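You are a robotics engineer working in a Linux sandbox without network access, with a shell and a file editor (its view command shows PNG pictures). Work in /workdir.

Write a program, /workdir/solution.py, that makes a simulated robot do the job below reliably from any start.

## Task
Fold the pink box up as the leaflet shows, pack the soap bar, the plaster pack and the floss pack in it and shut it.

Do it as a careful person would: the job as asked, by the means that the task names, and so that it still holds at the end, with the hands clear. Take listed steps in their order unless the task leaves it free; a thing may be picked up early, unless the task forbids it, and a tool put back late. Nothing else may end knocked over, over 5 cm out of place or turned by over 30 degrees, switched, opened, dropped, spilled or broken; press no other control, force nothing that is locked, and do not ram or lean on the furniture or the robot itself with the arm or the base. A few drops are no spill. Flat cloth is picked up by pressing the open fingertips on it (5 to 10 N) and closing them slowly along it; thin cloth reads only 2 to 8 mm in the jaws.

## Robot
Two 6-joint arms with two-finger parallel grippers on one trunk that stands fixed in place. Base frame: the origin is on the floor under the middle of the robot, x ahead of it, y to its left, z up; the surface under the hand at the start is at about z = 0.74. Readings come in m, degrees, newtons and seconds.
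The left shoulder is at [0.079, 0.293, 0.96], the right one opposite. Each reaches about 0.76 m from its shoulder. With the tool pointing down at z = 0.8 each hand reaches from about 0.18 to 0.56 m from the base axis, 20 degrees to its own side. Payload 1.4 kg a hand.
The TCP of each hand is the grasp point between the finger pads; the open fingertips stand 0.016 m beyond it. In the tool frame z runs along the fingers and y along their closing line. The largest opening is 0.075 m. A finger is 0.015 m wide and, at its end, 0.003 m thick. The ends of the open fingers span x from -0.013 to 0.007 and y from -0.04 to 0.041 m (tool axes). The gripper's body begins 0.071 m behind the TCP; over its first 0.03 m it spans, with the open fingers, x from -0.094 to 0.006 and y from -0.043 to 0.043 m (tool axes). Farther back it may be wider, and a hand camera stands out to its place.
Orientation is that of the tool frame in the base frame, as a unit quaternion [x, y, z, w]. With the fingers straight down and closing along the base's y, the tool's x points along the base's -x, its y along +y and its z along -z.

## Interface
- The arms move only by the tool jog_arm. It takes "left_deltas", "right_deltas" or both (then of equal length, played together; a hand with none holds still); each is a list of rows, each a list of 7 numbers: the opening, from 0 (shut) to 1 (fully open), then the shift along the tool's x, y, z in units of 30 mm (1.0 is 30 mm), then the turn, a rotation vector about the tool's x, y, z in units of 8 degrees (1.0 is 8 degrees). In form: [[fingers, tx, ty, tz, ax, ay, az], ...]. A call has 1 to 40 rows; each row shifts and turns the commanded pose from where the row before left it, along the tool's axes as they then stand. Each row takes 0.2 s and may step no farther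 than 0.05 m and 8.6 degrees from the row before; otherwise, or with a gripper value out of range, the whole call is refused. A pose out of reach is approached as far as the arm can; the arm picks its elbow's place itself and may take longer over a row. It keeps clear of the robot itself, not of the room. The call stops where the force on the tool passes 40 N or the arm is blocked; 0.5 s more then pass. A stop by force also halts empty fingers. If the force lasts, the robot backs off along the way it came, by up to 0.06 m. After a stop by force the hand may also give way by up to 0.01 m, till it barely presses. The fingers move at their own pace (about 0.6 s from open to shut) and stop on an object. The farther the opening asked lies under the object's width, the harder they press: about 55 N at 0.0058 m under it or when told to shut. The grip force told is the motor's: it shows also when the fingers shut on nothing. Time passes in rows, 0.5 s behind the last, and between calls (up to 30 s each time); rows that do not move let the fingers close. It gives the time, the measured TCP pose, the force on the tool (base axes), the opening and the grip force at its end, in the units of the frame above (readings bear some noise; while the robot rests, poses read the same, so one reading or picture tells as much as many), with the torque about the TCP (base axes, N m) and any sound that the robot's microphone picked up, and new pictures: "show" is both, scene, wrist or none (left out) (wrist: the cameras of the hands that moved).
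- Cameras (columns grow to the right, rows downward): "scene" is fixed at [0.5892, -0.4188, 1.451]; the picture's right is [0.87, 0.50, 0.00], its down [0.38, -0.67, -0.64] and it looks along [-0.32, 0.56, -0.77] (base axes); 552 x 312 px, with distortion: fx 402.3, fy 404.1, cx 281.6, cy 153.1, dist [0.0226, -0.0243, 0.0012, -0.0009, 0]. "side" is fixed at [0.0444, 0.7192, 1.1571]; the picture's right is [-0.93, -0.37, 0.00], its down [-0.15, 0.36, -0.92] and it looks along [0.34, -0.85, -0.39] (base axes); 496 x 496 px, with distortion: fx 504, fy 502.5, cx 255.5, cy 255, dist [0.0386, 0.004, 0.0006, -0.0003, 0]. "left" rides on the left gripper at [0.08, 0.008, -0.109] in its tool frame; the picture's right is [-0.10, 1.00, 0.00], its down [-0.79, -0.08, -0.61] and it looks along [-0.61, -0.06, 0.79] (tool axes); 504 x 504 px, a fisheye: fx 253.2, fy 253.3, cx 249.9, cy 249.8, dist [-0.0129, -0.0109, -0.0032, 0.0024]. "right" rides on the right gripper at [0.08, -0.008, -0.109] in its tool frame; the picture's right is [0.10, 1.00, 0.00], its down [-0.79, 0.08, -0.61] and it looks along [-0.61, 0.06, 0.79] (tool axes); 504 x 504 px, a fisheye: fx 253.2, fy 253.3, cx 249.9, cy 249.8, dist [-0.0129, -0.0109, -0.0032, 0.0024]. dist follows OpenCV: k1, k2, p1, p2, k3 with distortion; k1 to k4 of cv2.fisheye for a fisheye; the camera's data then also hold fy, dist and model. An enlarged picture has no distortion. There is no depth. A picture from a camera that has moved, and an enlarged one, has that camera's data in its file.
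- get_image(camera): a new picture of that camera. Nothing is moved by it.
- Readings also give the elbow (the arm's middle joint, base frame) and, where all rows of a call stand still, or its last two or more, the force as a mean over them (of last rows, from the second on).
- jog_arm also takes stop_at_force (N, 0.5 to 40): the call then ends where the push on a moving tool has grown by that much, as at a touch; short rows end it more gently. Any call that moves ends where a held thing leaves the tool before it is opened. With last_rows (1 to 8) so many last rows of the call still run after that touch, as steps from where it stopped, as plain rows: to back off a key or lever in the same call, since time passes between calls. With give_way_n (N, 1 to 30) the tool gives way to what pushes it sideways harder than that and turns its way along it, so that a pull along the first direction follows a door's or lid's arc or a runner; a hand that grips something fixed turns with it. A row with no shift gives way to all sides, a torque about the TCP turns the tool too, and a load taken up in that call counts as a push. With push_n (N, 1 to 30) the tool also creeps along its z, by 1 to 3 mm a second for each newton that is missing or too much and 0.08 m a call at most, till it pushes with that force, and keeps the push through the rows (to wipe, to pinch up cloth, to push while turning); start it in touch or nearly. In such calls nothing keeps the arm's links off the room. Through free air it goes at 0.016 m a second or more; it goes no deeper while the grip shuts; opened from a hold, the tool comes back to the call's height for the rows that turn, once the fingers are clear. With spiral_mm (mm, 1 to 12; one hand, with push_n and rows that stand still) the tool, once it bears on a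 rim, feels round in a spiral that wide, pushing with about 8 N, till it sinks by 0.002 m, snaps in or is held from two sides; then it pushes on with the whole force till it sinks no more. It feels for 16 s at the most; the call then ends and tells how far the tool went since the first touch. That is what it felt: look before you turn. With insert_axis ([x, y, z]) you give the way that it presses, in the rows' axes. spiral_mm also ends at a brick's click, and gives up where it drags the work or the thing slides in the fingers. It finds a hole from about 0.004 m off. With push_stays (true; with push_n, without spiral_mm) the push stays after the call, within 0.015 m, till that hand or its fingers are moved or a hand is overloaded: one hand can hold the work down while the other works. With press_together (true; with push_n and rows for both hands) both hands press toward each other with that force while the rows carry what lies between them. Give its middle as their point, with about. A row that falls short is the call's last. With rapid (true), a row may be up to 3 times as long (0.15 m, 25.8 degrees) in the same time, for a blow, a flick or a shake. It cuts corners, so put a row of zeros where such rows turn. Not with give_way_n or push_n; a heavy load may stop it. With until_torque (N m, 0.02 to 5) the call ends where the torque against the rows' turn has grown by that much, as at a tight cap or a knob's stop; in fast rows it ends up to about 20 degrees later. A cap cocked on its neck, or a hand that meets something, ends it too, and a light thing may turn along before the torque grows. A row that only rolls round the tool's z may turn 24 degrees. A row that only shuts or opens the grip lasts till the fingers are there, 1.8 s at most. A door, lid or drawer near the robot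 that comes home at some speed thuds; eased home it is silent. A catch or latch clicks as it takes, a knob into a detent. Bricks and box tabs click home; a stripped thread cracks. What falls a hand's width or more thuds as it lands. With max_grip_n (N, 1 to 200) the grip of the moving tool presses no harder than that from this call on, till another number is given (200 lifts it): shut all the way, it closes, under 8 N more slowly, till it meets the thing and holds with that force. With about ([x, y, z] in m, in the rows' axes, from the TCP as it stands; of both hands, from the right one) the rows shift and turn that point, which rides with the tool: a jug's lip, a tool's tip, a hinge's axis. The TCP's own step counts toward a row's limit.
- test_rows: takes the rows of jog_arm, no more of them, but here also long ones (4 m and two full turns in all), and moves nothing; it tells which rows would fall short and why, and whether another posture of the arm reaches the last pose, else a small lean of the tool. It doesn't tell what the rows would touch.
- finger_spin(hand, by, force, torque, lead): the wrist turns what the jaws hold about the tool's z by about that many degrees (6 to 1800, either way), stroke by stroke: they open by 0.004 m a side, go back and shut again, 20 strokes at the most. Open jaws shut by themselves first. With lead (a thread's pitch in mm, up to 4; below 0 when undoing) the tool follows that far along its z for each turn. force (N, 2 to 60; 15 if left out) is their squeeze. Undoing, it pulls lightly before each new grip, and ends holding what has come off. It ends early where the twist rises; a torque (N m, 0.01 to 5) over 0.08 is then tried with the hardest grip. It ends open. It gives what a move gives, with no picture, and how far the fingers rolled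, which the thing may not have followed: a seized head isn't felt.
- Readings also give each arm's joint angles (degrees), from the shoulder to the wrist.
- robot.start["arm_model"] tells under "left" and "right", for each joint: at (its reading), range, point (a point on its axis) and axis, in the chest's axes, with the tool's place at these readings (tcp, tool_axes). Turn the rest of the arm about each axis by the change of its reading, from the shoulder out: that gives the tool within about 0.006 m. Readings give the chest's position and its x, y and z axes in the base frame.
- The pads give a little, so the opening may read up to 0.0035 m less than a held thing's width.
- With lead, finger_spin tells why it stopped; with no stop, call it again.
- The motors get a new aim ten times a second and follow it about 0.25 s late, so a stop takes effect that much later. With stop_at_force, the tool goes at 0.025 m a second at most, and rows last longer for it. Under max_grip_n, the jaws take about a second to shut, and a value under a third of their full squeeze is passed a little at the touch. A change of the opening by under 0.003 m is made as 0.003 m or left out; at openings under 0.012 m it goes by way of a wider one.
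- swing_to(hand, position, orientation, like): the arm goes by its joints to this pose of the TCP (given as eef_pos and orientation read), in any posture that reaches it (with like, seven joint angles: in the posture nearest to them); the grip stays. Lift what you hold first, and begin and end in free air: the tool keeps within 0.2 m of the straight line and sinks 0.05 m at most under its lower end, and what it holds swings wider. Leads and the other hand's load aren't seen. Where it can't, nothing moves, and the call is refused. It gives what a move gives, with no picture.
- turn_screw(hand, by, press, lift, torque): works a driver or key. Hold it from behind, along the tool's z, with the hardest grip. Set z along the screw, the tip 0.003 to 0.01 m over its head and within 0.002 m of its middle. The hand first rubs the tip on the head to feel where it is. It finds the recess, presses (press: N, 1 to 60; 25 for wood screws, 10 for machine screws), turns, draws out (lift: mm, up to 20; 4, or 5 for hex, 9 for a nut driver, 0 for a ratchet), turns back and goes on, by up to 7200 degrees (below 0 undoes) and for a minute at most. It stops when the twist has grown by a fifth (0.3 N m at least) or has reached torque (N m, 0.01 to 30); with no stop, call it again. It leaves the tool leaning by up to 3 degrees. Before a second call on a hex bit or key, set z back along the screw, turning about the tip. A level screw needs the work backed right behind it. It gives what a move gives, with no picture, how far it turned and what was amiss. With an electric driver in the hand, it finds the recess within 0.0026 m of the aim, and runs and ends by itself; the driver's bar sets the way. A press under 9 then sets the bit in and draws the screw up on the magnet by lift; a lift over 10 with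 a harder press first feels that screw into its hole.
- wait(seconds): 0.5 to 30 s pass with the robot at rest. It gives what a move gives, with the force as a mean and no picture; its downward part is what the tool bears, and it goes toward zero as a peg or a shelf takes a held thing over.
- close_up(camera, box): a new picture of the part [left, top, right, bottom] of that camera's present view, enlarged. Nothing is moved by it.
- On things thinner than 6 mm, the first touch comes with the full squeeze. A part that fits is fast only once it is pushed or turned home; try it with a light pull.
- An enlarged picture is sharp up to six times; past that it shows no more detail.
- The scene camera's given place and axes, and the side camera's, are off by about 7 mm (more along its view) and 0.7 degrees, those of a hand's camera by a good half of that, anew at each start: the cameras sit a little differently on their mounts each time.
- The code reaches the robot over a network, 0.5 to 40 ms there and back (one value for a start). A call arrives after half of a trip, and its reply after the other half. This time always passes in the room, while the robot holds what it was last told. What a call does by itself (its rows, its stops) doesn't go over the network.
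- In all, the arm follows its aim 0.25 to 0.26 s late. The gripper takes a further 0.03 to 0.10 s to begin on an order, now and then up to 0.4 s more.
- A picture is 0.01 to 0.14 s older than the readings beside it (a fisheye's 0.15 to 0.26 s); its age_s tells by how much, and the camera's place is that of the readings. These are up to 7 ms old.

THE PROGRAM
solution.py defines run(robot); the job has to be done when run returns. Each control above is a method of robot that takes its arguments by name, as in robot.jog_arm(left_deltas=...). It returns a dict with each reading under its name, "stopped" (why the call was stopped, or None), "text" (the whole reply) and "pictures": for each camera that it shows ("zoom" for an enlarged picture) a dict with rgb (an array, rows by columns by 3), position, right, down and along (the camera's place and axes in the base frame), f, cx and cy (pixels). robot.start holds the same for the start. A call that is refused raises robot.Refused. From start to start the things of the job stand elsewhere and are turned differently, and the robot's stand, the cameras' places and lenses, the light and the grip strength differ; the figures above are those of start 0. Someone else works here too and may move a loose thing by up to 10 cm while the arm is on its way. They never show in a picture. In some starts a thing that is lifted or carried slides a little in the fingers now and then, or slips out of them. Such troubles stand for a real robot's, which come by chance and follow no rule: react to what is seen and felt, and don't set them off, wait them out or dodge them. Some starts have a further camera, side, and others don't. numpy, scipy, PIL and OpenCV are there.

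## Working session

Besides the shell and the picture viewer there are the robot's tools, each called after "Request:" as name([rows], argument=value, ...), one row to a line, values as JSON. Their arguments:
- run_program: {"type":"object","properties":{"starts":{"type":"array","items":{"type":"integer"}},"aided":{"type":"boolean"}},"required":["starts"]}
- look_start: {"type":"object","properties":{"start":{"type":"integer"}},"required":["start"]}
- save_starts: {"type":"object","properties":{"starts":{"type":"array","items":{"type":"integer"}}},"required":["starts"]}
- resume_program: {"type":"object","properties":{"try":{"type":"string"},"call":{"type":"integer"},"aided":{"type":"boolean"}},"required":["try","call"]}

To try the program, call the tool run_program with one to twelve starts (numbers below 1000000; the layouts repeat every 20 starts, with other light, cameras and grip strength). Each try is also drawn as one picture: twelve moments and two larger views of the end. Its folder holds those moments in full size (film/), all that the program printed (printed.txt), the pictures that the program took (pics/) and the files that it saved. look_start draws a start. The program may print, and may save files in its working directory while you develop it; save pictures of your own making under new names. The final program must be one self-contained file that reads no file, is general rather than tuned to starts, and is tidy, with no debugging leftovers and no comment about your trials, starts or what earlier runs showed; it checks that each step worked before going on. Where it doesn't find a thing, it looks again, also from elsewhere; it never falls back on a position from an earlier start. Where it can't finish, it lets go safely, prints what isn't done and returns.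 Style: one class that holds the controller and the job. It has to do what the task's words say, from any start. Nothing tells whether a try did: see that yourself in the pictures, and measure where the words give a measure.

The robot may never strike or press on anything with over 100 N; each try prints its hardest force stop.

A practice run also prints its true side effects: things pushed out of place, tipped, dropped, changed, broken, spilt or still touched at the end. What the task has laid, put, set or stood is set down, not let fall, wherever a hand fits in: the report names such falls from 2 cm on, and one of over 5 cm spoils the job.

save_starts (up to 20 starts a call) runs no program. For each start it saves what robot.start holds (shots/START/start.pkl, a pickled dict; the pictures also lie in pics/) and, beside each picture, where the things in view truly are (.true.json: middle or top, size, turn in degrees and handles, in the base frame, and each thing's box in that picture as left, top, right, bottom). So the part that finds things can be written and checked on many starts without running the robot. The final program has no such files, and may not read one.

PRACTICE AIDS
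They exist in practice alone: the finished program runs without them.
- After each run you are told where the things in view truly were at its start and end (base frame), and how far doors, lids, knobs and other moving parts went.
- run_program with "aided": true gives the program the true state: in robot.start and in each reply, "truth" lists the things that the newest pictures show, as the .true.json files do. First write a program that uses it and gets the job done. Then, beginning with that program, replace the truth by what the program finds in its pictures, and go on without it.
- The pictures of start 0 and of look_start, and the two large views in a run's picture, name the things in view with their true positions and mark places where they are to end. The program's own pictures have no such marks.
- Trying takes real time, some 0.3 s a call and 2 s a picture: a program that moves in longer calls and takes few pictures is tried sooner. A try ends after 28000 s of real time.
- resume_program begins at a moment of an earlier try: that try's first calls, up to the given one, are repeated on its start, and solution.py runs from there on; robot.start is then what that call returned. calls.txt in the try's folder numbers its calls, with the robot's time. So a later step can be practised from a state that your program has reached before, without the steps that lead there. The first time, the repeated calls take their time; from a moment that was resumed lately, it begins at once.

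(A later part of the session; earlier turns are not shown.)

```bash
cd /workdir; cat src/40_lid.py src/45_pack.py src/50_job.py
```

```text
    def fold_lid(self):
        for stage, names in (("far wing", ("flap", "far wing")), ("near wing", ("near wing",))):
            if any(self.angle(name) < FOLDS[name].least for name in names):
                self.make_room(stage, 1)
                for name in names:
                    self.crease(name)

    def lift_lid(self, hand, top=60):
        """Take the flap and swing the lid and the back wall up by it, so that a finger fits under them."""
        flap = self.angle("flap")

        def grip(angle):
            (c, s), (cf, sf) = polar(angle), polar(angle + flap)
            return np.array([0, 81.6 + 202 * c + 17 * cf, 1.5 + 202 * s + 17 * sf]), stance(0, 20, angle + flap - 90)

        def held(angle, pull):
            c, s = polar(angle)
            return self.aim(*grip(angle), force=pull * np.array([0, c - s, s + c]))

        self.grip_wall(hand, *grip(0), 25, 30)
        self.move(hand, [held(angle, 1.5) for angle in np.linspace(5, top, 8)], 12)
        self.wait(4)
        self.move(hand, [held(angle, 0) for angle in np.linspace(top, 0.65 * (top - 20), 4)], 12)
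        self.let_go(hand, 30, 35)
        self.expect("back wall", 0.65 * (top - 25), 6)
        self.expect("lid", 0, 3)

    def behind_lid(self, angle, radius, width, push=0.0, roll=-68):
        """Aim that sets the upper fingertip behind the lid, at an angle and a radius about the back wall's crease."""
        c, s = polar(angle)
        point = np.array([0, 81.6 + radius * c + 3 * s, 1.5 + radius * s - 3 * c])
        return self.aim(point, stance(0, 10, roll), width, -1, push * np.array([0, -s, 0.5 * c]))

    def raise_back(self):
        """Stand the back wall up, with the lid on it, while the other hand holds the base down."""
        lifter, holder = self.hand_at(1), self.hand_at(-1)
        self.make_room("packing", 1)
        self.bring_within_reach()
        self.park(lifter)
        self.press_on(holder, 0, 15, stance(90, 33), 18)
        self.lift_lid(lifter)
        self.travel(lifter, self.behind_lid(14, 255, 26), 150)
        path = (14, 178), (30, 178), (46, 170), (48, 110), (52, 72)
        self.move(lifter, [self.behind_lid(angle, radius, 26) for angle, radius in path], 12)
        self.follow(lifter, [self.behind_lid(angle, 66, 26, 3) for angle in (65, 78, 88, 92)])
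        self.wait(5)
        self.move(lifter, [self.behind_lid(angle, radius, 26) for angle, radius in ((85, 66), (60, 68), (40, 85), (20, 255))], 15)
        self.expect("lid", 2, 5)
        self.ease(holder, 70)
        self.inspect(holder, "back wall", 43)
        if self.angle("back wall") < 28:
            raise Failed("the back wall does not stay up")

    def over_lid(self, lid, push=0.0, width=60):
        """Aim that backs the back wall with one fingertip and holds the lid that far above level with the other."""
        c, s = polar(lid)
        lower = np.array([0, 84.6, 44])
        roll = lid + np.degrees(np.arcsin((3 + 6.5 * c - 3 * s) / width))
        return self.aim(lower, stance(0, 10, -roll), width, 1, -push * Y, 2.3 * np.array([0, -s, -c]))

    def on_flap(self, lid, flap, clear=0.0):
        """A point outside the flap, and the way into it there, with the lid that far above level."""
        c, s = polar(flap - lid)
        inward = np.array([0, s, -c])
        hinge = np.array([0, 81.6, 50.5]) + 152.9 * np.array([0, -1, 1]) * np.r_[0, polar(lid)]
        return hinge + 30 * np.array([0, -c, -s]) - (2.5 + clear) * inward, inward

    def lower_lid(self, closer, tucker):
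        """Bring the lid over with its wings inside the sides, while the other hand backs the front wall."""
        cradle = stance(0, 10, 52)

        def backing(down, ahead):
            return self.aim((0, -78, 53), cradle, 11, 1, ahead * Y - down * UP)

        self.travel(tucker, self.aim((0, -110, 85), cradle, 11, 1))
        self.look(tucker)
        self.move(tucker, [self.aim((0, -90, 66), cradle, 11, 1)])
        self.settle(tucker, self.aim((0, -81, 58), cradle, 11, 1))
        self.move(tucker, [backing(2, 0), backing(9, 2)], 8)
        self.travel(closer, self.behind_lid(20, 255, 26), 190)
        self.move(closer, [self.behind_lid(angle, radius, 26) for angle, radius in ((30, 150), (40, 90), (50, 70))], 15)
        self.follow(closer, [self.behind_lid(angle, 66, 26, 2.5) for angle in (65, 78, 90)])
        self.follow(closer, [self.over_lid(lid, 1, width) for lid, width in ((64, 40), (60, 60), (52, 60), (45, 60), (38, 60), (31, 60), (24, 60))])
        self.move(closer, [self.over_lid(24, 0.5)], 6)
        self.ease(tucker, 3, 45)

    def tuck_flap(self, closer, tucker):
        """Fold the flap in past square while the lid comes down, so that it enters behind the inner wall."""
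        tuck = stance(0, 10, 35)
        self.move(tucker, [self.aim((0, -118, 105), tuck)])
        point, inward = self.on_flap(24, 60, 8)
        self.move(tucker, [self.aim(point, tuck)])
        backed, offset = self.fingertip(closer, 1)[1], np.zeros(3)
        for lid, flap, push in ((24, 70, 1), (23, 84, 2), (22, 98, 3), (21, 110, 3.5), (17, 109, 3.5), (13.5, 106, 3.5)):
            point, inward = self.on_flap(lid, flap, -0.8 * push)
            self.move_both({tucker: [self.aim(point + offset, tuck, force=push * unit(inward + Y))], closer: [self.over_lid(lid, 0.4 * push)]}, 5)
            point[1] += self.fingertip(closer, 1)[1] - backed
            offset = np.clip(offset + 0.7 * (point - self.fingertip(tucker)), -15, 15)
        self.move_both({tucker: [self.aim(point + (0, -14, 2), tuck)], closer: [self.over_lid(9, 0)]}, 5)

    def press_home(self, closer, tucker):
        top = stance(0, 10, 30)
        self.move(tucker, [self.aim((0, -100, 100), top), self.aim((0, -50, 95), top)])
        self.move_both({tucker: [self.aim((0, -55, 70), top, force=-2 * UP), self.aim((0, -58, 52), top, force=-8 * UP)],
                        closer: [self.over_lid(6), self.over_lid(1)]}, 6)
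        self.wait(5)
        self.ease(closer, 60)
        self.ease(tucker, 50)

    def shut(self):
        closer, tucker = self.hand_at(1), self.hand_at(-1)
        self.park(closer, 200)
        self.lower_lid(closer, tucker)
        self.tuck_flap(closer, tucker)
        self.press_home(closer, tucker)
        self.park(closer)
        for name, degrees in (("back wall", 88), ("flap", 86), ("far wing", 91), ("near wing", 91)):
            self.expect(name, degrees, 3)
        self.travel(tucker, self.aim((-20, -90, 110), stance(0, 15, 20), OPENING))
        self.wait(3)
        self.inspect(tucker, "lid", 93)
        self.park(tucker)
        if self.angle("back wall") + self.angle("lid") < 172:
            raise Failed("the lid does not stay shut")

    # ---------------------------------------------------------------- packing

    def in_slot(self, name, lean, height, force=None):
        """Aim over a thing's place in the box; the hand leans less than it is asked to where its camera needs the room."""
        while lean > 8 and self.leeway(self.aim((*SLOTS[name], 7), stance(0, lean)), ROBOT_PLATE) < 15:
            lean -= 4
        return self.aim((*SLOTS[name], height), stance(0, lean), force=force)

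    def plan_grasp(self, name, place, obstacles, margin):
        """A hand, yaw and lean with which the thing can be taken across its width at this place and set in the box."""
        for lean, hand in product((20, 15, 25, 30), self.hands_for(place)):
            out = np.r_[unit(place[:2] - self.foot(hand)), 0]
            yaw = place[2] + np.pi * (out @ turn(UP, np.degrees(place[2])) @ X < 0)
            for yaw in (yaw, yaw + np.pi):
                aims = [self.over_good(place + out * margin * MM, yaw, lean, height, AGAPE) for height in (4, 72)]
                if (self.within_reach(hand, aims + [self.in_slot(name, lean, height) for height in (7, 72)])
                        and min(self.leeway(aim, obstacles) for aim in aims) > 2 + margin / 2):
                    return hand, yaw, lean
        return None

    def handy_place(self, name, obstacles):
        """The nearest place to which a thing can be slid so that a hand can take it."""
        start = self.goods[name]
        moves = np.array(list(product(np.arange(-150, 46, 15) * MM, np.arange(-120, 121, 30) * MM, np.radians([0, 20, -20, 40, -40]))))
        for move in sorted(moves, key=lambda move: np.linalg.norm(move * (1, 1, 0.08))):
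            tops = [self.top_of(name, start + share * move) for share in (0.4, 0.7, 1)]
            nearest = [np.linalg.norm(top[:, None, :2] - obstacles[obstacles[:, 2] < top[0, 2] + 0.02, :2], axis=-1).min() for top in tops]
            if (min(nearest) > 12 * MM and tops[-1][:, 0].max() < self.row_end + 5 * MM
                    and self.plan_grasp(name, start + move, obstacles, 15)):
                return start + move
        raise Failed(f"there is no place at which the {name} could be taken")

    def bring_within_reach(self):
        """Slide those things nearer that could not be taken where they lie once the lid is up."""
        for name in sorted(self.goods, key=lambda name: abs(self.goods[name][1] - self.state[1])):
            for _ in range(3):
                lying, self.state[FOLD["back wall"]] = self.state[FOLD["back wall"]], np.radians(45)
                obstacles, self.state[FOLD["back wall"]] = self.obstacles(name), lying
                if self.plan_grasp(name, self.goods[name], obstacles, 5) is None:
                    self.drag(name, self.handy_place(name, obstacles))

    def grasp(self, name):
        """Take a thing between the fingers. Returns the hand, its yaw and its lean."""
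        obstacles = self.obstacles(name)
        for _ in range(8):
            plan = self.plan_grasp(name, self.goods[name], obstacles, 0)
            if plan is None:
                self.drag(name, self.handy_place(name, obstacles))
                continue
            hand, yaw, lean = plan
            yaw -= self.goods[name][2]
            self.go_over(hand, self.over_good(self.goods[name], self.goods[name][2] + yaw, lean, 72, OPENING))
            if not self.sight(hand, name):
                continue
            place, width = self.goods[name], GOODS[name][1]
            above, down = (self.over_good(place, place[2] + yaw, lean, height, AGAPE) for height in (30, 4))
            if not self.within_reach(hand, [above, down]):
                continue
            self.move(hand, [above], 20)
            self.settle(hand, above, 1.5 * MM)
            self.move(hand, [down], 8)
            self.settle(hand, down, 1.5 * MM)
            if abs(self.jaws(hand, 0, 10) - width) < 10:
                self.carried = hand, down._replace(width=0)
                return hand, place[2] + yaw, lean
            self.jaws(hand, AGAPE)
            self.ease(hand, 60)
        raise Failed(f"the {name} cannot be taken")

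    def carry_path(self, name, hand, yaw, lean):
        """The lowest way from where a thing is held to over its place in the box that keeps the hand off the lid."""
        place, box, obstacles = self.goods[name], box_frame(self.state), self.obstacles(name)
        turned = (np.arctan2(box[1, 0], box[0, 0]) - yaw + np.pi) % (2 * np.pi) - np.pi
        paths = []
        for height, level, share in product((72, 95), (40, 10), (0.2, 0, 0.4)):
            beside = place[:2] - max(box[:2, 1] @ (place[:2] - box[:2, 3]) - level * MM, 0) * box[:2, 1]
            lifted = self.over_good(place, yaw, lean, 72, 0), self.over_good(beside, yaw + share * turned, lean, height, 0)
            poses = [self.leaning(hand, aim.pose) for aim in lifted] + [self.in_slot(name, lean, 72).pose]
            room = min(self.leeway(Aim(between(a, b, part), 50, ()), obstacles) for a, b in zip(poses, poses[1:]) for part in np.linspace(0.1, 1, 10))
            paths.append((min(room, 10), [Aim(pose, 0, ()) for pose in poses]))
        return max(paths, key=lambda path: path[0])[1]

    def put_in(self, name, hand, yaw, lean):
        """Carry the held thing over the far side, and set it down in the box."""
        width = self.width(hand)
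        if self.move(hand, self.carry_path(name, hand, yaw, lean), 20) and self.width(hand) > width - 6:
            self.look(hand)
            over = self.in_slot(name, lean, 35)
            if self.move(hand, [self.in_slot(name, lean, 66), over], 12):
                self.settle(hand, over, 1.5 * MM)
                self.move(hand, [self.in_slot(name, lean, 7, force=-1.5 * UP)], 6)
        self.jaws(hand, width + 8)
        self.carried = None
        self.move(hand, [drawn_back(Aim(self.tool(hand), width + 8, ()), 0, up) for up in (3, 75)], 15)

    def is_inside(self, name):
        x, y, _ = carry(np.linalg.inv(box_frame(self.state)), self.top_of(name).mean(0)) / MM
        return abs(x) < 60 and abs(y) < 55

    def pack_good(self, name):
        for _ in range(4):
            hand, yaw, lean = self.grasp(name)
            self.put_in(name, hand, yaw, lean)
            self.goods[name] = np.r_[carry(self.tool(hand), TIP * MM)[:2], self.state[3]]
            self.move(hand, [Aim(self.leaning(hand, drawn_back(Aim(self.tool(hand), 0, ()), 0, 15).pose), OPENING, ())])
            self.sight(hand, name)
            if self.is_inside(name):
                self.packed[name] = self.goods.pop(name)
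                return
        raise Failed(f"the {name} does not stay in the box")

    def pack(self):
        for name in sorted(self.goods, key=lambda name: abs(self.goods[name][1] - self.state[1])):
            self.pack_good(name)

    # ---------------------------------------------------------------- the job

    def set_up(self):
        self.find_blank()
        self.calibrate()
        self.survey()

    def back_off(self):
        """Set down what is carried, let go of the box and park the hands."""
        if self.carried:
            (hand, aim), self.carried = self.carried, None
            self.travel(hand, aim, 72)
        for hand in HANDS:
            self.let_go(hand, self.width(hand) + 15)
        for hand in HANDS:
            self.park(hand, 200)

    def attempt(self, step, tries=4):
        """Do a step, and after a mishap find the box again and begin the step anew. Returns whether it got done."""
        for number in range(tries + 1):
            try:
                if number:
                    self.back_off()
                if number == tries:
                    break
                if number and step != self.set_up:
                    self.find_box()
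                step()
                return True
            except (Failed, self.robot.Refused) as trouble:
                print(f"Mishap: {trouble}.")
        return False

    def steps(self):
        return {"find the box and the things": self.set_up, "fold the sides up": self.fold_sides, "fold the ears in": self.fold_ears,
                "roll the front wall": self.fold_front, "crease the lid's wings and flap": self.fold_lid,
                "raise the back wall": self.raise_back, "pack the things": self.pack, "shut the lid": self.shut}

    def do_job(self):
        steps = self.steps()
        for number, step in enumerate(steps.values()):
            if not self.attempt(step):
                print("Not done:", "; ".join(list(steps)[number:]) + ".")
                return
        print("The box is folded, packed and shut.")


def run(robot):
    BoxPacker(robot).do_job()
```

```bash
cd /workdir; cat dev/harness.py dev/full.py dev/fresh.py dev/tail.py dev/brief.py lg.sh mk20.sh; ls runs | tail -n 30; ls runs/058_start4 runs/058_start4/* | head -40
```

```text
import pickle, time, inspect
np.set_printoptions(precision=1, suppress=True, linewidth=190)
SHORT={'far side':'FS','near side':'NS','far front ear':'ff','near front ear':'nf','far back ear':'fb','near back ear':'nb','front wall':'FW','wall top':'WT','inner wall':'IW','back wall':'BW','lid':'LID','far wing':'fw','near wing':'nw','flap':'FL'}
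def truth_name(k,handed):
    f,n=('right','left') if handed>0 else ('left','right')
    return k.replace('far',f).replace('near ',n+' ').replace('wing','lid wing').replace('flap','lid flap')
class Dev(BoxPacker):
    verbose=1;cheat=False;finger=0;clicks=0;adrift=set()
    def truth(s,r=None):
        d=s.__dict__.setdefault('known',{})
        d.update({t['name'].replace('pink box ',''):t for t in (r or s.reading).get('truth',[])});return d
    def true_shape(s):
        t=s.truth();b=t.get('pink box');sh=s.state[:SHAPE].copy()
        if b is None or s.mock:return sh
        sh[:2]=b['centre'][:2];sh[3]=np.radians(b['yaw'])
        for k in SHORT:
            n=truth_name(k,sh[HANDED])
            if n in t:sh[FOLD[k]]=np.radians(t[n]['now'])
        return sh
    @property
    def mock(s): return type(s.robot.r).__name__=='Mock'
    def say(s,tag,*hands):
        if s.mock:return
        t=s.truth();b=t.get('pink box');o='%5.1f #%d %s:'%(s.reading['time'],s.robot.n,tag)
        for h in hands:o+=' %s%s w%.1f g%.0f F%s'%(h[0].upper(),s.fingertip(h,s.finger),s.width(h),s.reading[h+'_grip_force'],np.round(s.reading[h+'_force']).astype(int))
        if b:
            sh=s.true_shape();o+=' box(%.0f %.0f %.1f t%.0f)'%(sh[0]*1000,sh[1]*1000,b['yaw'],b['tilt'])
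            o+=' '+' '.join('%s%.0f'%(SHORT[k],np.degrees(sh[FOLD[k]])) for k in SHORT if abs(sh[FOLD[k]])>0.015)
        ex=[l for l in s.reading['text'].split('\n') if not l.startswith(('left_','right_','chest','time','stops so','left joints','right joints','truth'))]
        print(o,*[e[:200] for e in ex])
    def box_from_truth(s):
        t=s.truth(s.robot.start)['pink box'];s.state[:5]=t['centre'][0],t['centre'][1],0.74,np.radians(t['yaw']),np.sign(np.cos(np.radians(t['yaw'])))
    def caller(s):
        own={n for n in dir(Dev) if n in Dev.__dict__}|{'move','move_both','jog','travel','settle','ease','follow','trace'}
        for f in inspect.stack(0)[2:]:
            if f.function not in own and not f.function.startswith('<'):return f.function
    def jog(s,steps,**k):
        if s.mock:s.robot.r.tag=s.caller()
        q0={h:s.read_joints(h) for h in steps};r=super().jog(steps,**k)
        if not s.mock:
            with open('jogs.pkl','ab') as f:pickle.dump(dict(n=s.robot.n,who=s.caller(),ok=r,q0=q0,steps=steps,reading={k:v for k,v in s.reading.items() if k not in('pictures','text','truth')}),f)
        if s.verbose>1 or not r or 'heard' in s.reading:s.say(s.caller(),*steps)
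        return r
    split=False
    def move(s,hand,aims,*a,**k):
        if not s.split:return super().move(hand,aims,*a,**k)
        return all([super(Dev,s).move(hand,[aim],*a,**k) for aim in aims])
    def inspect(s,hand,name,degrees):
        if s.mock:return s.expect(name,degrees,3)
        return super().inspect(hand,name,degrees)
    def fit_view(s,name,view):
        r=super().fit_view(name,view);s.misses.append(round(r*1000));return r
    def look(s,name,view=None):
        if s.mock:return View(s.robot.start['pictures'][name],np.eye(4))
        view=view or BoxPacker.view(s,name);s.misses=[]
        before={k:(v.copy() if hasattr(v,'copy') else v) for k,v in s.__dict__.items() if k in('state','covariance','joints','slack')}
        t0=s.tool(name)
        try:return super().look(name,view)
        finally:
            sh=s.true_shape();d=s.state[:SHAPE]-sh;d[3]=(d[3]+np.pi)%(2*np.pi)-np.pi
            pickle.dump(dict(before,name=name,picture=view.picture,true=sh,after=s.state.copy(),reading={k:v for k,v in s.reading.items() if k not in('pictures','text')},model=s.model,chest=s.chest,mount=s.mount),open('look_%03d.pkl'%s.robot.n,'wb'))
            if s.verbose:print('   look #%d %s %s: m%s err%s %.1f'%(s.robot.n,name,s.caller(),s.misses,d[:3]*1000,np.degrees(d[3])),*['%s%+.0f'%(SHORT[k],np.degrees(d[FOLD[k]])) for k in SHORT if abs(d[FOLD[k]])>0.035],'hand%s'%((s.tool(name)-t0)[:3,3]*1000))
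    TAGS=dict(set_up='cal',fold_sides='sides',fold_ears='ears',fold_front='front',fold_lid='lid',raise_back='back',pack='packed',shut='end')
    def attempt(s,step,*a):
        class W:
            def __eq__(w,o):return step==o
            def __ne__(w,o):return step!=o
            def __call__(w):
                try:step()
                except Exception as e:
                    import traceback;s.say('MISHAP %s %s'%(type(e).__name__,[x.name for x in traceback.extract_tb(e.__traceback__)][1:]));raise
        r=super().attempt(W(),*a)
        if step.__name__ in('set_up','pack','shut') and r and not s.mock:print(s.goods_err(GOODS))
        if r:s.ckpt(s.TAGS[step.__name__])
        return r
    def crease(s,name):
        super().crease(name);s.say('creased '+name)
    def goods_err(s,names):
        t=s.truth();o=[]
        for g in names:
            p={**s.goods,**s.packed}[g]
            if g in t:o.append('%s(%.0f %.0f %.0f) true(%.0f %.0f %.0f %.0f t%d)'%(g[:4],p[0]*1000,p[1]*1000,np.degrees(p[2]),*np.array(t[g]['centre'])*1000,t[g]['yaw'],t[g]['tilt']))
        return ' '.join(o)
    def search_good(s,name,views,*a,**k):
        if not s.mock:pickle.dump(dict(v=[tuple(v) for v in views],name=name,a=a,state=s.state,goods=s.goods,T=s.truth()),open('view_%03d.pkl'%s.robot.n,'wb'))
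        r=super().search_good(name,views,*a,**k);s.score=r[1];return r
    def sight(s,hand,name):
        r=super().sight(hand,name);print('   sight #%d %s %s sc%.2f %s'%(s.robot.n,s.caller(),r,s.score,s.goods_err([name])));return r
    def shift_box(s,side,place):
        print('   shift to',place*[1000,1000,57.3]);r=super().shift_box(side,place);s.say('shifted');return r
    def drag(s,name,target):
        print('   drag',name,'to',target*[1000,1000,57.3]);return super().drag(name,target)
    def zoom(s,cam,P,w):
        if s.mock:return
        P=carry(box_frame(s.state),np.array(P)*MM);p=s.robot.start['pictures'][cam]
        c=s.camera(cam,p)[0];u=project(p,c,P);k=p['f']*w*MM/((P-c[:3,3])@c[:3,2])/2;H,W=p['rgb'].shape[:2];ky=k*H/W
        return s.robot.close_up(camera=cam,box=[int(max(0,u[0]-k)),int(max(0,u[1]-ky)),int(min(W,u[0]+k)),int(min(H,u[1]+ky))])
    def ckpt(s,tag):
        if s.mock:return
        s.say('CKPT '+tag)
        d={k:v for k,v in s.__dict__.items() if k not in('robot',)};d['start0']=s.robot.start;d['n']=s.robot.n
        pickle.dump(d,open('ck_%s.pkl'%tag,'wb'))
class Count:
    def __init__(s,r,n=0): s.r=r;s.n=n;s.start=r.start;s.Refused=r.Refused
    def __getattr__(s,k):
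        def f(**kw):
            s.n+=1;return getattr(s.r,k)(**kw)
        return f
def fresh(robot,cls=None):
    s=(cls or Dev)(Count(robot))
    if s.mock:robot.bind(s)
    return s
def resume(robot,path,cls=None):
    d=pickle.load(open('/workdir/runs/%s/ck_%s.pkl'%tuple(path.split(':')),'rb'));s=object.__new__(cls or Dev);st=d.pop('start0');n=d.pop('n');s.__dict__.update(d);s.robot=Count(robot,n);s.robot.start=st
    if s.mock:robot.r=dict(s.reading);robot.bind(s)
    return s
def go(s,after=None,until=None):
    L=list(s.steps().values());names=[s.TAGS[f.__name__] for f in L]
    for n,f in list(zip(names,L))[names.index(after)+1 if after else 0:]:
        if not s.attempt(f):print('NOT DONE',n);return
        if n==until:break
    print('DONE')
def run(robot):
    s=fresh(robot);s.truth(robot.start);go(s)


_run=run
def run(robot):
    try: _run(robot)
    except Failed as e: print('FAILED',e)
    finally:
        if type(robot).__name__!='Mock': print(' '*2600)
def brief(s,tag,*hands):
    if s.mock:return
    t=s.truth();sh=s.true_shape();o='#%d %s'%(s.robot.n,tag[:6])
    for h in hands:o+=' %s%s%s w%.0f g%.0f F%s'%(h[0].upper(),np.round(s.fingertip(h,-1)[1:]).astype(int),np.round(s.fingertip(h,1)[1:]).astype(int),s.width(h),s.reading[h+'_grip_force'],np.round(s.reading[h+'_force']).astype(int))
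    b=t['pink box'];o+=' b(%.0f %.0f %.0f t%.0f) '%(sh[0]*1000,sh[1]*1000,b['yaw'],b['tilt'])
    o+=' '.join('%s%.1f'%(SHORT[k],np.degrees(sh[FOLD[k]])) for k in ('far side','near side','far front ear','near front ear','front wall','wall top','inner wall'))
    print(o.replace('  ',' ').replace('[ ','['),s.reading.get('heard',''),(s.reading.get('stopped') or '')[:60])
#!/bin/bash
# lg.sh RUN [grep -v pattern]
cd /workdir; grep -v '^ *$' runs/$1/printed.txt | sed -E 's/FS(8[89]|9[0-2]) NS(8[89]|9[0-2]) ff(89|9[01]) nf(89|9[01]) //; s/FW(89|90) WT(79|8[0-9]) IW(9[0-9]|10[01]) ?//; s/fb(88|89|9[01]) nb(88|89|9[01]) ?//; s/  +/ /g; s/\[ /[/g' | cut -c1-${W:-200}
#!/bin/bash
cd /workdir; ./mk.sh dev/m.py && (python3 mock.py $1 0 1 2 3 4 5 6 7 8 9 > /tmp/m1.txt 2>&1 & python3 mock.py $1 10 11 12 13 14 15 16 17 18 19 > /tmp/m2.txt 2>&1; wait); cat /tmp/m1.txt /tmp/m2.txt | sed 's/  near:.*//' | grep -v '^FAILED\|^$' | tr -d '\n' | sed 's/start /\n/g; s/  */ /g' | cut -c1-330
050_start10
050_start11
050_start13
050_start15
050_start2
050_start3
050_start4
050_start6
050_start8
051_start3
051_start4
051_start5
051_start9
052_start5
053_start5
054_start5
055_start5
056_start5
057_start5
058_start0
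058_start1
058_start2
058_start4
058_start6
058_start8
059_start2
060_start2
061_start2
062_start2
063_start2
runs/058_start4/calls.txt
runs/058_start4/ck_cal.pkl
runs/058_start4/ck_ears.pkl
runs/058_start4/ck_sides.pkl
runs/058_start4/film.png
runs/058_start4/jogs.pkl
runs/058_start4/look_011.pkl
runs/058_start4/look_014.pkl
runs/058_start4/look_017.pkl
runs/058_start4/look_020.pkl
runs/058_start4/look_023.pkl
runs/058_start4/look_027.pkl
runs/058_start4/look_030.pkl
runs/058_start4/look_033.pkl
runs/058_start4/look_036.pkl
runs/058_start4/look_039.pkl
runs/058_start4/look_045.pkl
runs/058_start4/look_048.pkl
runs/058_start4/look_052.pkl
runs/058_start4/look_055.pkl
runs/058_start4/look_062.pkl
runs/058_start4/look_069.pkl
runs/058_start4/look_073.pkl
runs/058_start4/look_085.pkl
runs/058_start4/look_088.pkl
runs/058_start4/look_093.pkl
runs/058_start4/look_108.pkl
runs/058_start4/look_112.pkl
runs/058_start4/look_121.pkl
runs/058_start4/look_125.pkl
runs/058_start4/look_137.pkl
runs/058_start4/look_140.pkl
runs/058_start4/look_154.pkl
runs/058_start4/look_157.pkl
runs/058_start4/look_162.pkl
runs/058_start4/look_177.pkl
runs/058_start4/look_182.pkl
runs/058_start4/look_194.pkl
runs/058_start4/look_198.pkl
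runs/058_start4/look_210.pkl
```

```bash
cd /workdir; W=230 ./lg.sh 058_start4 | sed -n '14,90p'
```

```text
 look #55 right look_down: m[2] err[1.7 2.8 0. ] -0.1 hand[0.4 1.2 -0.7]
soap(655 119 -87) true(652 114 750 -86 t0) plas(665 4 -90) true(661 0 749 -90 t0) flos(658 -103 4) true(661 -110 749 -88 t0)
 80.5 #56 CKPT cal: box(481 -8 10.0 t0) 
 look #62 right drag_blank: m[3] err[1.9 2.5 0. ] 0.3 hand[-0.5 -0.8 -0.5]
 look #69 right drag_blank: m[3] err[2.3 3.6 0. ] 0.1 hand[0.2 0. -0.2]
 look #73 right pinch_lift: m[2] err[3.4 2.5 0. ] 0.2 hand[0.9 1.1 0.9]
 look #85 right start_fold: m[1] err[2.8 3.5 0. ] 0.0 hand[0.6 0.3 0.4]
 look #88 left press_on: m[15] err[2.8 3.3 0. ] -0.0 hand[0.3 0.3 -0.2]
 look #93 right overfold: m[3] err[3. 3.3 0. ] -0.0 hand[-0. -0.1 0. ]
 look #108 right fold_sides: m[1] err[2.3 1.9 0. ] 0.4 hand[0.4 0.1 0.3]
184.6 #109 creased near side: box(448 -27 5.0 t0) NS80 nf-1 nb-1
 shift to [395. -30. 0.]
 look #112 right grip_wall: m[6] err[1.7 1.8 0. ] 0.2 hand[-0.2 -0.2 -0.1]
 look #121 right make_room: m[6] err[1.2 1.6 0. ] -0.2 hand[-0.3 -0.2 -0.1]
198.5 #121 shifted: box(395 -30 0.0 t0) NS80 nf-1 nb-1
 look #125 right pinch_lift: m[4] err[1.7 1.6 0. ] -0.2 hand[-0.6 0.1 -0.5]
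 look #137 right start_fold: m[3] err[3. 2.8 0. ] 0.3 hand[0.4 0.3 -0.1]
 look #140 right pinch_lift: m[4] err[3.4 2.6 0. ] 0.3 hand[-0. 0.6 0.1]
 look #154 right start_fold: m[3] err[3.9 2.3 0. ] 0.6 hand[1. 0.1 0.1]
 look #157 left press_on: m[34] err[3.3 2.4 0. ] 0.5 hand[0.7 0.1 0.1]
 look #162 right overfold: m[5] err[3.6 2.3 0. ] 0.5 hand[0.2 0.6 0.2]
 look #177 right fold_sides: m[2] err[3.8 1.2 0. ] 0.5 hand[0.3 0. -0.1]
295.5 #178 creased far side: box(390 -29 -1.0 t0) FS79 NS80 ff-1 nf-1 fb-1 nb-1
295.5 #178 CKPT sides: box(390 -29 -1.0 t0) FS79 NS80 ff-1 nf-1 fb-1 nb-1
 look #182 right grip_wall: m[3] err[2.3 0.5 0. ] 0.2 hand[1.6 0.3 0.1]
 look #194 left fold_ear: m[0] err[3.8 1.7 0. ] 0.2 fb-11 hand[0.4 0.2 -0.1]
 look #198 left grip_wall: m[0] err[3. 2.2 0. ] 0.2 fb-11 hand[0.1 -0.2 0.5]
 look #210 right fold_ear: m[2] err[3.6 2.9 0. ] 0.1 ff-7 hand[0.3 -0.2 -0.1]
 look #214 right grip_wall: m[1] err[2.5 2.8 0. ] -0.0 ff-8 fb-2 hand[0.2 0. -0.1]
 look #226 left fold_ear: m[0] err[1.6 3.4 0. ] 0.9 ff-7 nb-9 hand[-1.1 0.7 -0.1]
 look #230 left grip_wall: m[6] err[1.4 2.7 0. ] 1.0 ff-7 nb-9 hand[-0.1 0.8 -0.2]
 look #244 right fold_ear: m[195, 4] err[-4.9 3.7 0. ] 0.4 NS+6 ff-6 nf+86 nb+10 hand[-2.1 0.5 -0.7]
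399.0 #244 MISHAP Failed ['fold_ears', 'fold_ear', 'inspect', 'inspect', 'look', 'look']: box(419 -37 0.0 t0) FS79 NS74 ff95 nf1 fb85 nb75
Mishap: the box is not where it was.
 shift to [395. -30. 0.]
 look #261 right grip_wall: m[34] err[2.8 3.5 0. ] 0.8 NS+6 ff-5 nf+87 nb+10 hand[1. -0.4 -0.4]
 look #271 right make_room: m[34] err[2.4 4.6 0. ] 0.8 NS+6 ff-5 nf+87 nb+10 hand[0.1 0.3 -0.3]
431.8 #271 shifted: box(394 -34 -1.0 t0) FS80 NS74 ff95 nf1 fb85 nb75
435.1 #272 CKPT ears: box(394 -34 -1.0 t0) FS80 NS74 ff95 nf1 fb85 nb75
 look #275 right pinch_lift: m[5] err[2.4 3.6 0. ] 0.9 NS+6 ff-5 nf+87 nb+10 hand[0.2 0.8 0. ]
 look #287 right start_fold: m[4] err[3.4 1.7 0. ] 0.4 NS+6 ff-5 nf+88 nb+9 WT-2 IW+3 hand[-0.1 0.4 -0. ]
 look #290 right pinch_lift: m[4] err[3.5 1.6 0. ] 0.4 NS+6 ff-5 nf+88 nb+9 WT-3 IW+3 hand[0.4 0. 0.1]
 look #302 right start_fold: m[7] err[2.8 1. 0. ] 0.7 NS+6 ff-4 nf+88 nb+9 IW+3 hand[-0.4 -0.2 -0.2]
 look #305 left grip_wall: m[17] err[0. 1.9 0. ] 1.1 NS+6 ff-4 nf+88 nb+9 WT-2 IW+3 hand[1.9 -0.5 -0.7]
666.9 #417 MISHAP Failed ['fold_front', 'lock_front']: box(399 -35 0.0 t0) FS80 NS80 ff95 nf1 fb85 nb76 WT16 IW4
Mishap: the inner wall's tabs do not click into the base.
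 look #434 left grip_wall: m[30] err[2.8 3.4 0. ] 0.0 ff-5 nf+88 nb+9 WT-7 IW+4 hand[0.3 0.3 0.2]
863.6 #547 MISHAP Failed ['fold_front', 'lock_front']: box(410 -39 0.0 t0) FS80 NS80 ff95 nf1 fb85 nb76 WT11 IW4
Mishap: the inner wall's tabs do not click into the base.
 shift to [395. -30. 0.]
 look #564 right grip_wall: m[30] err[2.6 3.1 0. ] 0.6 ff-5 nf+88 nb+11 WT-2 IW+3 hand[0.4 -0.7 -0.2]
 look #574 right make_room: m[33] err[3.1 3.3 0. ] 0.5 ff-4 nf+88 nb+11 WT-2 IW+3 hand[0.5 0.1 -0.1]
896.5 #574 shifted: box(391 -33 -1.0 t0) FS80 NS80 ff95 nf1 fb85 nb76 WT11 IW4
 look #578 left grip_wall: m[29] err[3. 2.9 0. ] 0.5 ff-4 nf+88 nb+11 WT-2 IW+3 hand[0.2 0.6 0. ]
1077.7 #691 MISHAP Failed ['fold_front', 'lock_front']: box(408 -46 -1.0 t0) FS80 NS68 ff95 fb85 nb76 WT12 IW4
Mishap: the inner wall's tabs do not click into the base.
 shift to [395. -30. 0.]
 look #708 right grip_wall: m[32] err[2.6 2.4 0. ] 0.8 NS+8 ff-4 nf+89 nb+8 WT-2 hand[0.7 -0.4 -0.8]
 look #717 right make_room: m[35] err[4.7 2.1 0. ] 0.0 NS+8 ff-4 nf+89 nb+8 WT-2 hand[1.5 0.2 0.1]
1109.9 #717 shifted: box(391 -31 -1.0 t0) FS77 NS72 ff95 fb85 nb78 WT12 IW4
 look #721 left grip_wall: m[32] err[3.9 1.8 0. ] 0.2 NS+8 ff-4 nf+89 nb+8 WT-2 hand[0.5 0.7 -0.3]
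1291.2 #833 MISHAP Failed ['fold_front', 'lock_front']: box(408 -41 0.0 t0) FS77 NS73 ff95 nf-1 fb85 nb78 WT13 IW4
Mishap: the inner wall's tabs do not click into the base.
NOT DONE front
```

```bash
cd /workdir; W=230 ./lg.sh 058_start8 | sed -n '28,60p'; cat dev/jl.py; ls runs/058_start4/ | grep -v look_; ls runs/058_start4/pics | head -3
```

```text
 look #122 right make_room: m[6] err[-5.9 2.8 0. ] 0.0 hand[-0.6 -0.3 -0.6]
187.5 #122 shifted: box(370 -31 0.0 t0) NS79 nf-1 nb-1
 look #126 right pinch_lift: m[5] err[-5.6 2.6 0. ] 0.1 hand[-1.5 -0.2 -0.5]
 look #140 right start_fold: m[2] err[-4. 3.7 0. ] 1.0 hand[0.5 0.8 0.3]
 look #143 right pinch_lift: m[5] err[-4.4 3.8 0. ] 1.0 hand[0.5 -0.1 0.6]
 look #157 right start_fold: m[3] err[-3.1 3. 0. ] 0.7 NS+2 hand[0.7 0.5 0. ]
 look #160 left press_on: m[35] err[-4.1 3.6 0. ] 0.7 hand[0.6 0.3 -0.7]
 look #165 right overfold: m[4] err[-3.8 3.7 0. ] 0.6 hand[0.2 -0. 0.6]
 look #180 right fold_sides: m[6] err[-1.9 3.9 0. ] 1.7 FS+3 hand[0.5 0.2 -0.1]
287.7 #181 creased far side: box(370 -31 -1.0 t0) FS79 NS78 ff-1 nf-1 fb-1 nb-1
287.7 #181 CKPT sides: box(370 -31 -1.0 t0) FS79 NS78 ff-1 nf-1 fb-1 nb-1
 look #185 right grip_wall: m[4] err[-3.3 3.3 0. ] 1.7 FS+3 hand[2.2 -0.3 1.2]
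 look #197 left fold_ear: m[4] err[-1.7 4.6 0. ] 0.8 FS+2 fb-11 hand[0.2 0.2 -1.5]
 look #201 left grip_wall: m[3] err[-3. 4.3 0. ] 0.7 FS+2 fb-11 hand[0.1 0.8 1. ]
 look #212 right fold_ear: m[2] err[-3.1 4.2 0. ] 1.1 ff-8 hand[0.2 -0.1 -0.2]
 look #216 right grip_wall: m[8] err[-5.3 4.2 0. ] 0.8 ff-8 fb-6 hand[0.9 0.2 0.3]
 look #228 left fold_ear: m[0] err[-6.5 3.8 0. ] 0.8 ff-7 fb-6 nb-10 hand[-1.8 1.5 -0.8]
 look #232 left grip_wall: m[0] err[-6.4 3.4 0. ] 0.9 ff-7 fb-6 nb-10 hand[-0.4 0.8 -0.4]
 look #246 right fold_ear: m[3] err[-7.8 7.2 0. ] 1.2 NS+2 ff-7 nf-12 fb-6 nb+52 hand[-1.1 0.6 -0. ]
388.2 #246 CKPT ears: box(378 -41 0.0 t0) FS79 NS77 ff95 nf98 fb86 nb33
 look #249 right pinch_lift: m[7] err[-6.1 5.3 0. ] 1.1 NS+2 ff-7 nf-11 fb-5 nb+52 hand[-0.2 1.4 0.3]
 look #261 right start_fold: m[11] err[-2.3 4. 0. ] 1.0 ff-7 nf-11 fb-4 nb+52 WT-2 IW+3 hand[0.9 0.8 0.3]
 look #264 right pinch_lift: m[7] err[-2.5 3.9 0. ] 1.0 ff-7 nf-11 fb-4 nb+52 WT-2 IW+3 hand[0.8 0.4 0.2]
 look #278 right start_fold: m[12] err[-2.6 3. 0. ] 0.8 ff-7 nf-11 fb-4 nb+52 WT-3 IW+4 hand[0.7 0.4 0.3]
 look #281 left grip_wall: m[9] err[-4.6 3.1 0. ] 1.4 ff-7 nf-11 fb-4 nb+52 WT-3 IW+4 hand[-0.7 1.4 -0.5]
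566.1 #363 jaws: R[-57. -74.5 27.2] w9.1 g28 F[0 0 0] box(379 -42 0.0 t0) fb86 nb34 heard: click, click stopped in row 1 (right hand): the held thing left the tool; the commanded pose is now the measured one
 look #370 right lock_front: m[0] err[-6.4 3.3 0. ] 1.3 fb-3 nb+52 WT-6 IW+7 hand[0.4 -0.2 0.2]
574.5 #370 CKPT front: box(380 -40 -1.0 t0) fb86 nb34 
 shift to [360. -90. 0.]
 look #378 right grip_wall: m[5] err[-6.2 1.9 0. ] 1.3 fb-3 nb+51 WT-6 IW+7 hand[-0.8 0.8 -0.8]
 look #388 right make_room: m[5] err[-6.3 0.6 0. ] 0.4 fb-3 nb+51 WT-6 IW+7 hand[-0.7 -0.1 -0.1]
597.6 #388 shifted: box(362 -91 -1.0 t0) fb86 nb34 
 look #392 left pinch_lift: m[10] err[-7.4 1.9 0. ] 0.5 fb-3 nb+51 WT-6 IW+7 hand[-0.7 -1.5 1.1]
import pickle,sys,numpy as np
np.set_printoptions(precision=1,suppress=True)
f=open('runs/%s/jogs.pkl'%sys.argv[1],'rb');a,b=int(sys.argv[2]),int(sys.argv[3])
while True:
    try:d=pickle.load(f)
    except EOFError:break
    r=d['reading']
    if a<=d['n']<=b:print(d['n'],d['who'],*['%s %s w%.1f F%s g%.0f'%(h[0],np.array(r[h+'_eef_pos'])*1000,r[h+'_width']*1000,np.round(r[h+'_force']),r[h+'_grip_force']) for h in d['steps']],r.get('heard',''),r['stopped'] or '')
calls.txt
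ck_cal.pkl
ck_ears.pkl
ck_sides.pkl
film
film.png
jogs.pkl
pics
printed.txt
solution.py
view_056.pkl
000_left.json
000_left.png
000_right.json
```

```bash
cd /workdir; python3 dev/jl.py 058_start4 179 245 | cut -c1-200; echo; python3 dev/jl.py 058_start8 213 247 | cut -c1-200; ls runs/058_start4/film
```

```text
179 fold_ear l [507.3  89.4 789.2] w0.0 F[ 3. -0. -1.] g37  
180 grip_wall r [ 486.5 -117.1  815.8] w35.6 F[ 1. -0.  1.] g0  
183 grip_wall r [478.3 -97.2 781. ] w35.6 F[-3. -1.  0.] g0  
184 grip_wall r [478.2 -95.8 779.5] w35.6 F[-0.  1.  1.] g0  
185 jaws r [476.8 -95.7 776.8] w2.4 F[-1. -1.  0.] g26  
186 fold_ear l [466.1  18.4 793.5] w0.0 F[-1.  1.  2.] g37  
188 fold_ear l [439.9  50.3 784.8] w0.0 F[ 0. -0. -1.] g37  
189 fold_ear l [438.4  51.1 836.6] w0.0 F[-0.  0. -1.] g37  
190 let_go r [475.3 -95.9 776.4] w2.4 F[0. 0. 0.] g26  
191 jaws r [474.1 -96.4 775.4] w36.4 F[-1.  0.  0.] g0  
192 let_go r [ 476.6 -121.5  808.5] w36.4 F[-2.  0. -1.] g0  
195 fold_ear r [ 496.6 -158.8  783.4] w0.0 F[ 1. -0. -0.] g34  
196 grip_wall l [489.  47. 820.] w36.0 F[ 0. -0.  0.] g0  
199 grip_wall l [483.1  26.4 787.5] w36.0 F[-1.  0.  1.] g0  
200 grip_wall l [481.6  24.7 784.3] w36.0 F[1. 0. 1.] g0  
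201 jaws l [479.9  25.8 781.5] w2.4 F[-0. -0.  2.] g26  
202 fold_ear r [461.3 -86.3 785.1] w0.0 F[ 0.  0. -0.] g35  
204 fold_ear r [ 433.3 -117.1  777.6] w0.0 F[1. 0. 1.] g34  
205 fold_ear r [ 432.1 -116.6  829.6] w0.0 F[ 1.  1. -0.] g34  
206 let_go l [479.3  26.3 781.6] w2.4 F[-0.  0. -0.] g25  
207 jaws l [479.1  26.3 781.6] w36.4 F[-0.  0.  0.] g0  
208 let_go l [484.   52.3 814.4] w36.4 F[-3. -0.  0.] g0  
211 fold_ear l [275.4  96.  787.5] w0.0 F[ 0. -0. -0.] g35  
212 grip_wall r [ 285.1 -108.1  809.7] w36.0 F[ 0. -0.  1.] g0  
215 grip_wall r [287.1 -87.6 775.6] w36.0 F[-1. -1.  1.] g0  
216 grip_wall r [289.9 -87.4 774.9] w36.0 F[-2.  0.  0.] g0  
217 jaws r [290.9 -87.6 775.3] w2.4 F[-0. -0. -0.] g26  
218 fold_ear l [310.6  26.5 786.5] w0.0 F[ 1. -0.  0.] g35  
220 fold_ear l [336.4  55.1 786.4] w0.0 F[ 1.  0. -1.] g34  
221 fold_ear l [335.5  55.9 838.8] w0.0 F[ 1. -1. -1.] g35  
222 let_go r [293.1 -87.4 775.6] w2.4 F[ 0.  0. -0.] g26  
223 jaws r [292.9 -87.  775.6] w36.4 F[-0.  0. -0.] g0  
224 let_go r [ 286.6 -108.7  812.5] w36.4 F[ 1.  1. -1.] g0  
227 fold_ear r [ 266.2 -148.9  781.9] w0.0 F[ 0. -0.  0.] g35  
228 grip_wall l [295.1  53.1 819. ] w36.0 F[0. 1. 1.] g0  
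231 grip_wall l [312.8  16.9 804.2] w36.0 F[-1.  2.  8.] g0  
232 grip_wall l [312.9  16.7 803.6] w36.1 F[-2.  2.  9.] g0  
233 grip_wall l [312.4  17.1 802.7] w36.0 F[-3.  3. 13.] g0  
234 grip_wall l [312.1  17.8 801.9] w36.3 F[-1.  2. 10.] g1  
235 jaws l [302.5  19.2 794.2] w2.4 F[-1. -0.  7.] g25  
236 fold_ear r [ 305.  -131.7  782.8] w0.0 F[ -1. -17.  21.] g35  
238 fold_ear r [ 312.2 -109.8  779.6] w0.0 F[-3.  2.  0.] g34  
239 fold_ear r [ 309.7 -107.8  833.3] w0.0 F[ 1.  0. -1.] g35  
240 let_go l [314.6  28.1 795.7] w2.4 F[-2.  0. -0.] g26  
241 jaws l [313.   27.3 795.3] w36.4 F[-0.  0. -0.] g0  
242 let_go l [305.2  55.3 828.8] w36.4 F[ 1. -1.  1.] g0  
245 let_go l [305.3  56.3 828.3] w36.4 F[ 0.  0. -1.] g0  

213 fold_ear l [253.2  80.8 791.2] w0.0 F[ 1. -0.  1.] g42  
214 grip_wall r [ 270.5 -111.2  813.4] w36.0 F[-1. -2.  1.] g0  
217 grip_wall r [271.5 -90.5 779.7] w36.0 F[0. 0. 0.] g0  
218 grip_wall r [271.4 -89.3 777.5] w36.0 F[-0. -1. -1.] g0  
219 jaws r [272.6 -88.  778.2] w2.2 F[ 1. -0.  3.] g60  
220 fold_ear l [288.9  11.8 790.5] w0.0 F[ 1. -0.  0.] g41  
222 fold_ear l [313.7  41.6 789.3] w0.0 F[ 0. -1.  0.] g41  
223 fold_ear l [312.8  43.1 841.3] w0.0 F[-0.  0. -0.] g41  
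224 let_go r [276.7 -90.  778.4] w2.4 F[ 0.  0. -1.] g26  
225 jaws r [276.2 -90.  778.4] w36.5 F[ 0.  0. -1.] g0  
226 let_go r [ 272.1 -116.7  815.5] w36.5 F[-1.  0. -0.] g0  
229 fold_ear r [ 252.5 -153.4  784. ] w0.0 F[1. 1. 0.] g41  
230 grip_wall l [271.7  37.3 825.1] w36.0 F[-1.  0.  1.] g0  
233 grip_wall l [289.1  -0.5 812.1] w36.0 F[-2.  4. 10.] g0  
234 grip_wall l [288.5  -0.7 811.4] w36.0 F[-2.  4. 13.] g0  
235 grip_wall l [287.9  -0.6 811.1] w36.0 F[-2.  3. 11.] g1  
236 grip_wall l [286.7  -0.4 810.6] w36.2 F[-1.  2. 11.] g1  
237 jaws l [270.3  14.3 789.3] w2.4 F[-1.  1.  6.] g26  
238 fold_ear r [293.7 -87.5 780.7] w0.0 F[ 1. -1.  0.] g41  
240 fold_ear r [ 316.9 -117.5  781.1] w0.0 F[-0.  0.  0.] g41  
241 fold_ear r [ 317.9 -117.8  834.2] w0.0 F[-0. -1. -1.] g41  
242 let_go l [273.2  13.7 790.1] w2.4 F[-1.  2.  2.] g26  
243 jaws l [273.3  13.8 790.3] w36.5 F[1. 0. 0.] g0  
244 let_go l [267.4  40.8 822.7] w36.5 F[ 0. -0. -1.] g0  
247 pinch_lift r [ 376.2 -192.8  773.1] w69.1 F[1. 0. 1.] g0  
00_0s.png
01_47s.png
02_90s.png
03_150s.png
04_236s.png
05_365s.png
06_483s.png
07_663s.png
08_800s.png
09_974s.png
10_1092s.png
11_1304s.png
```

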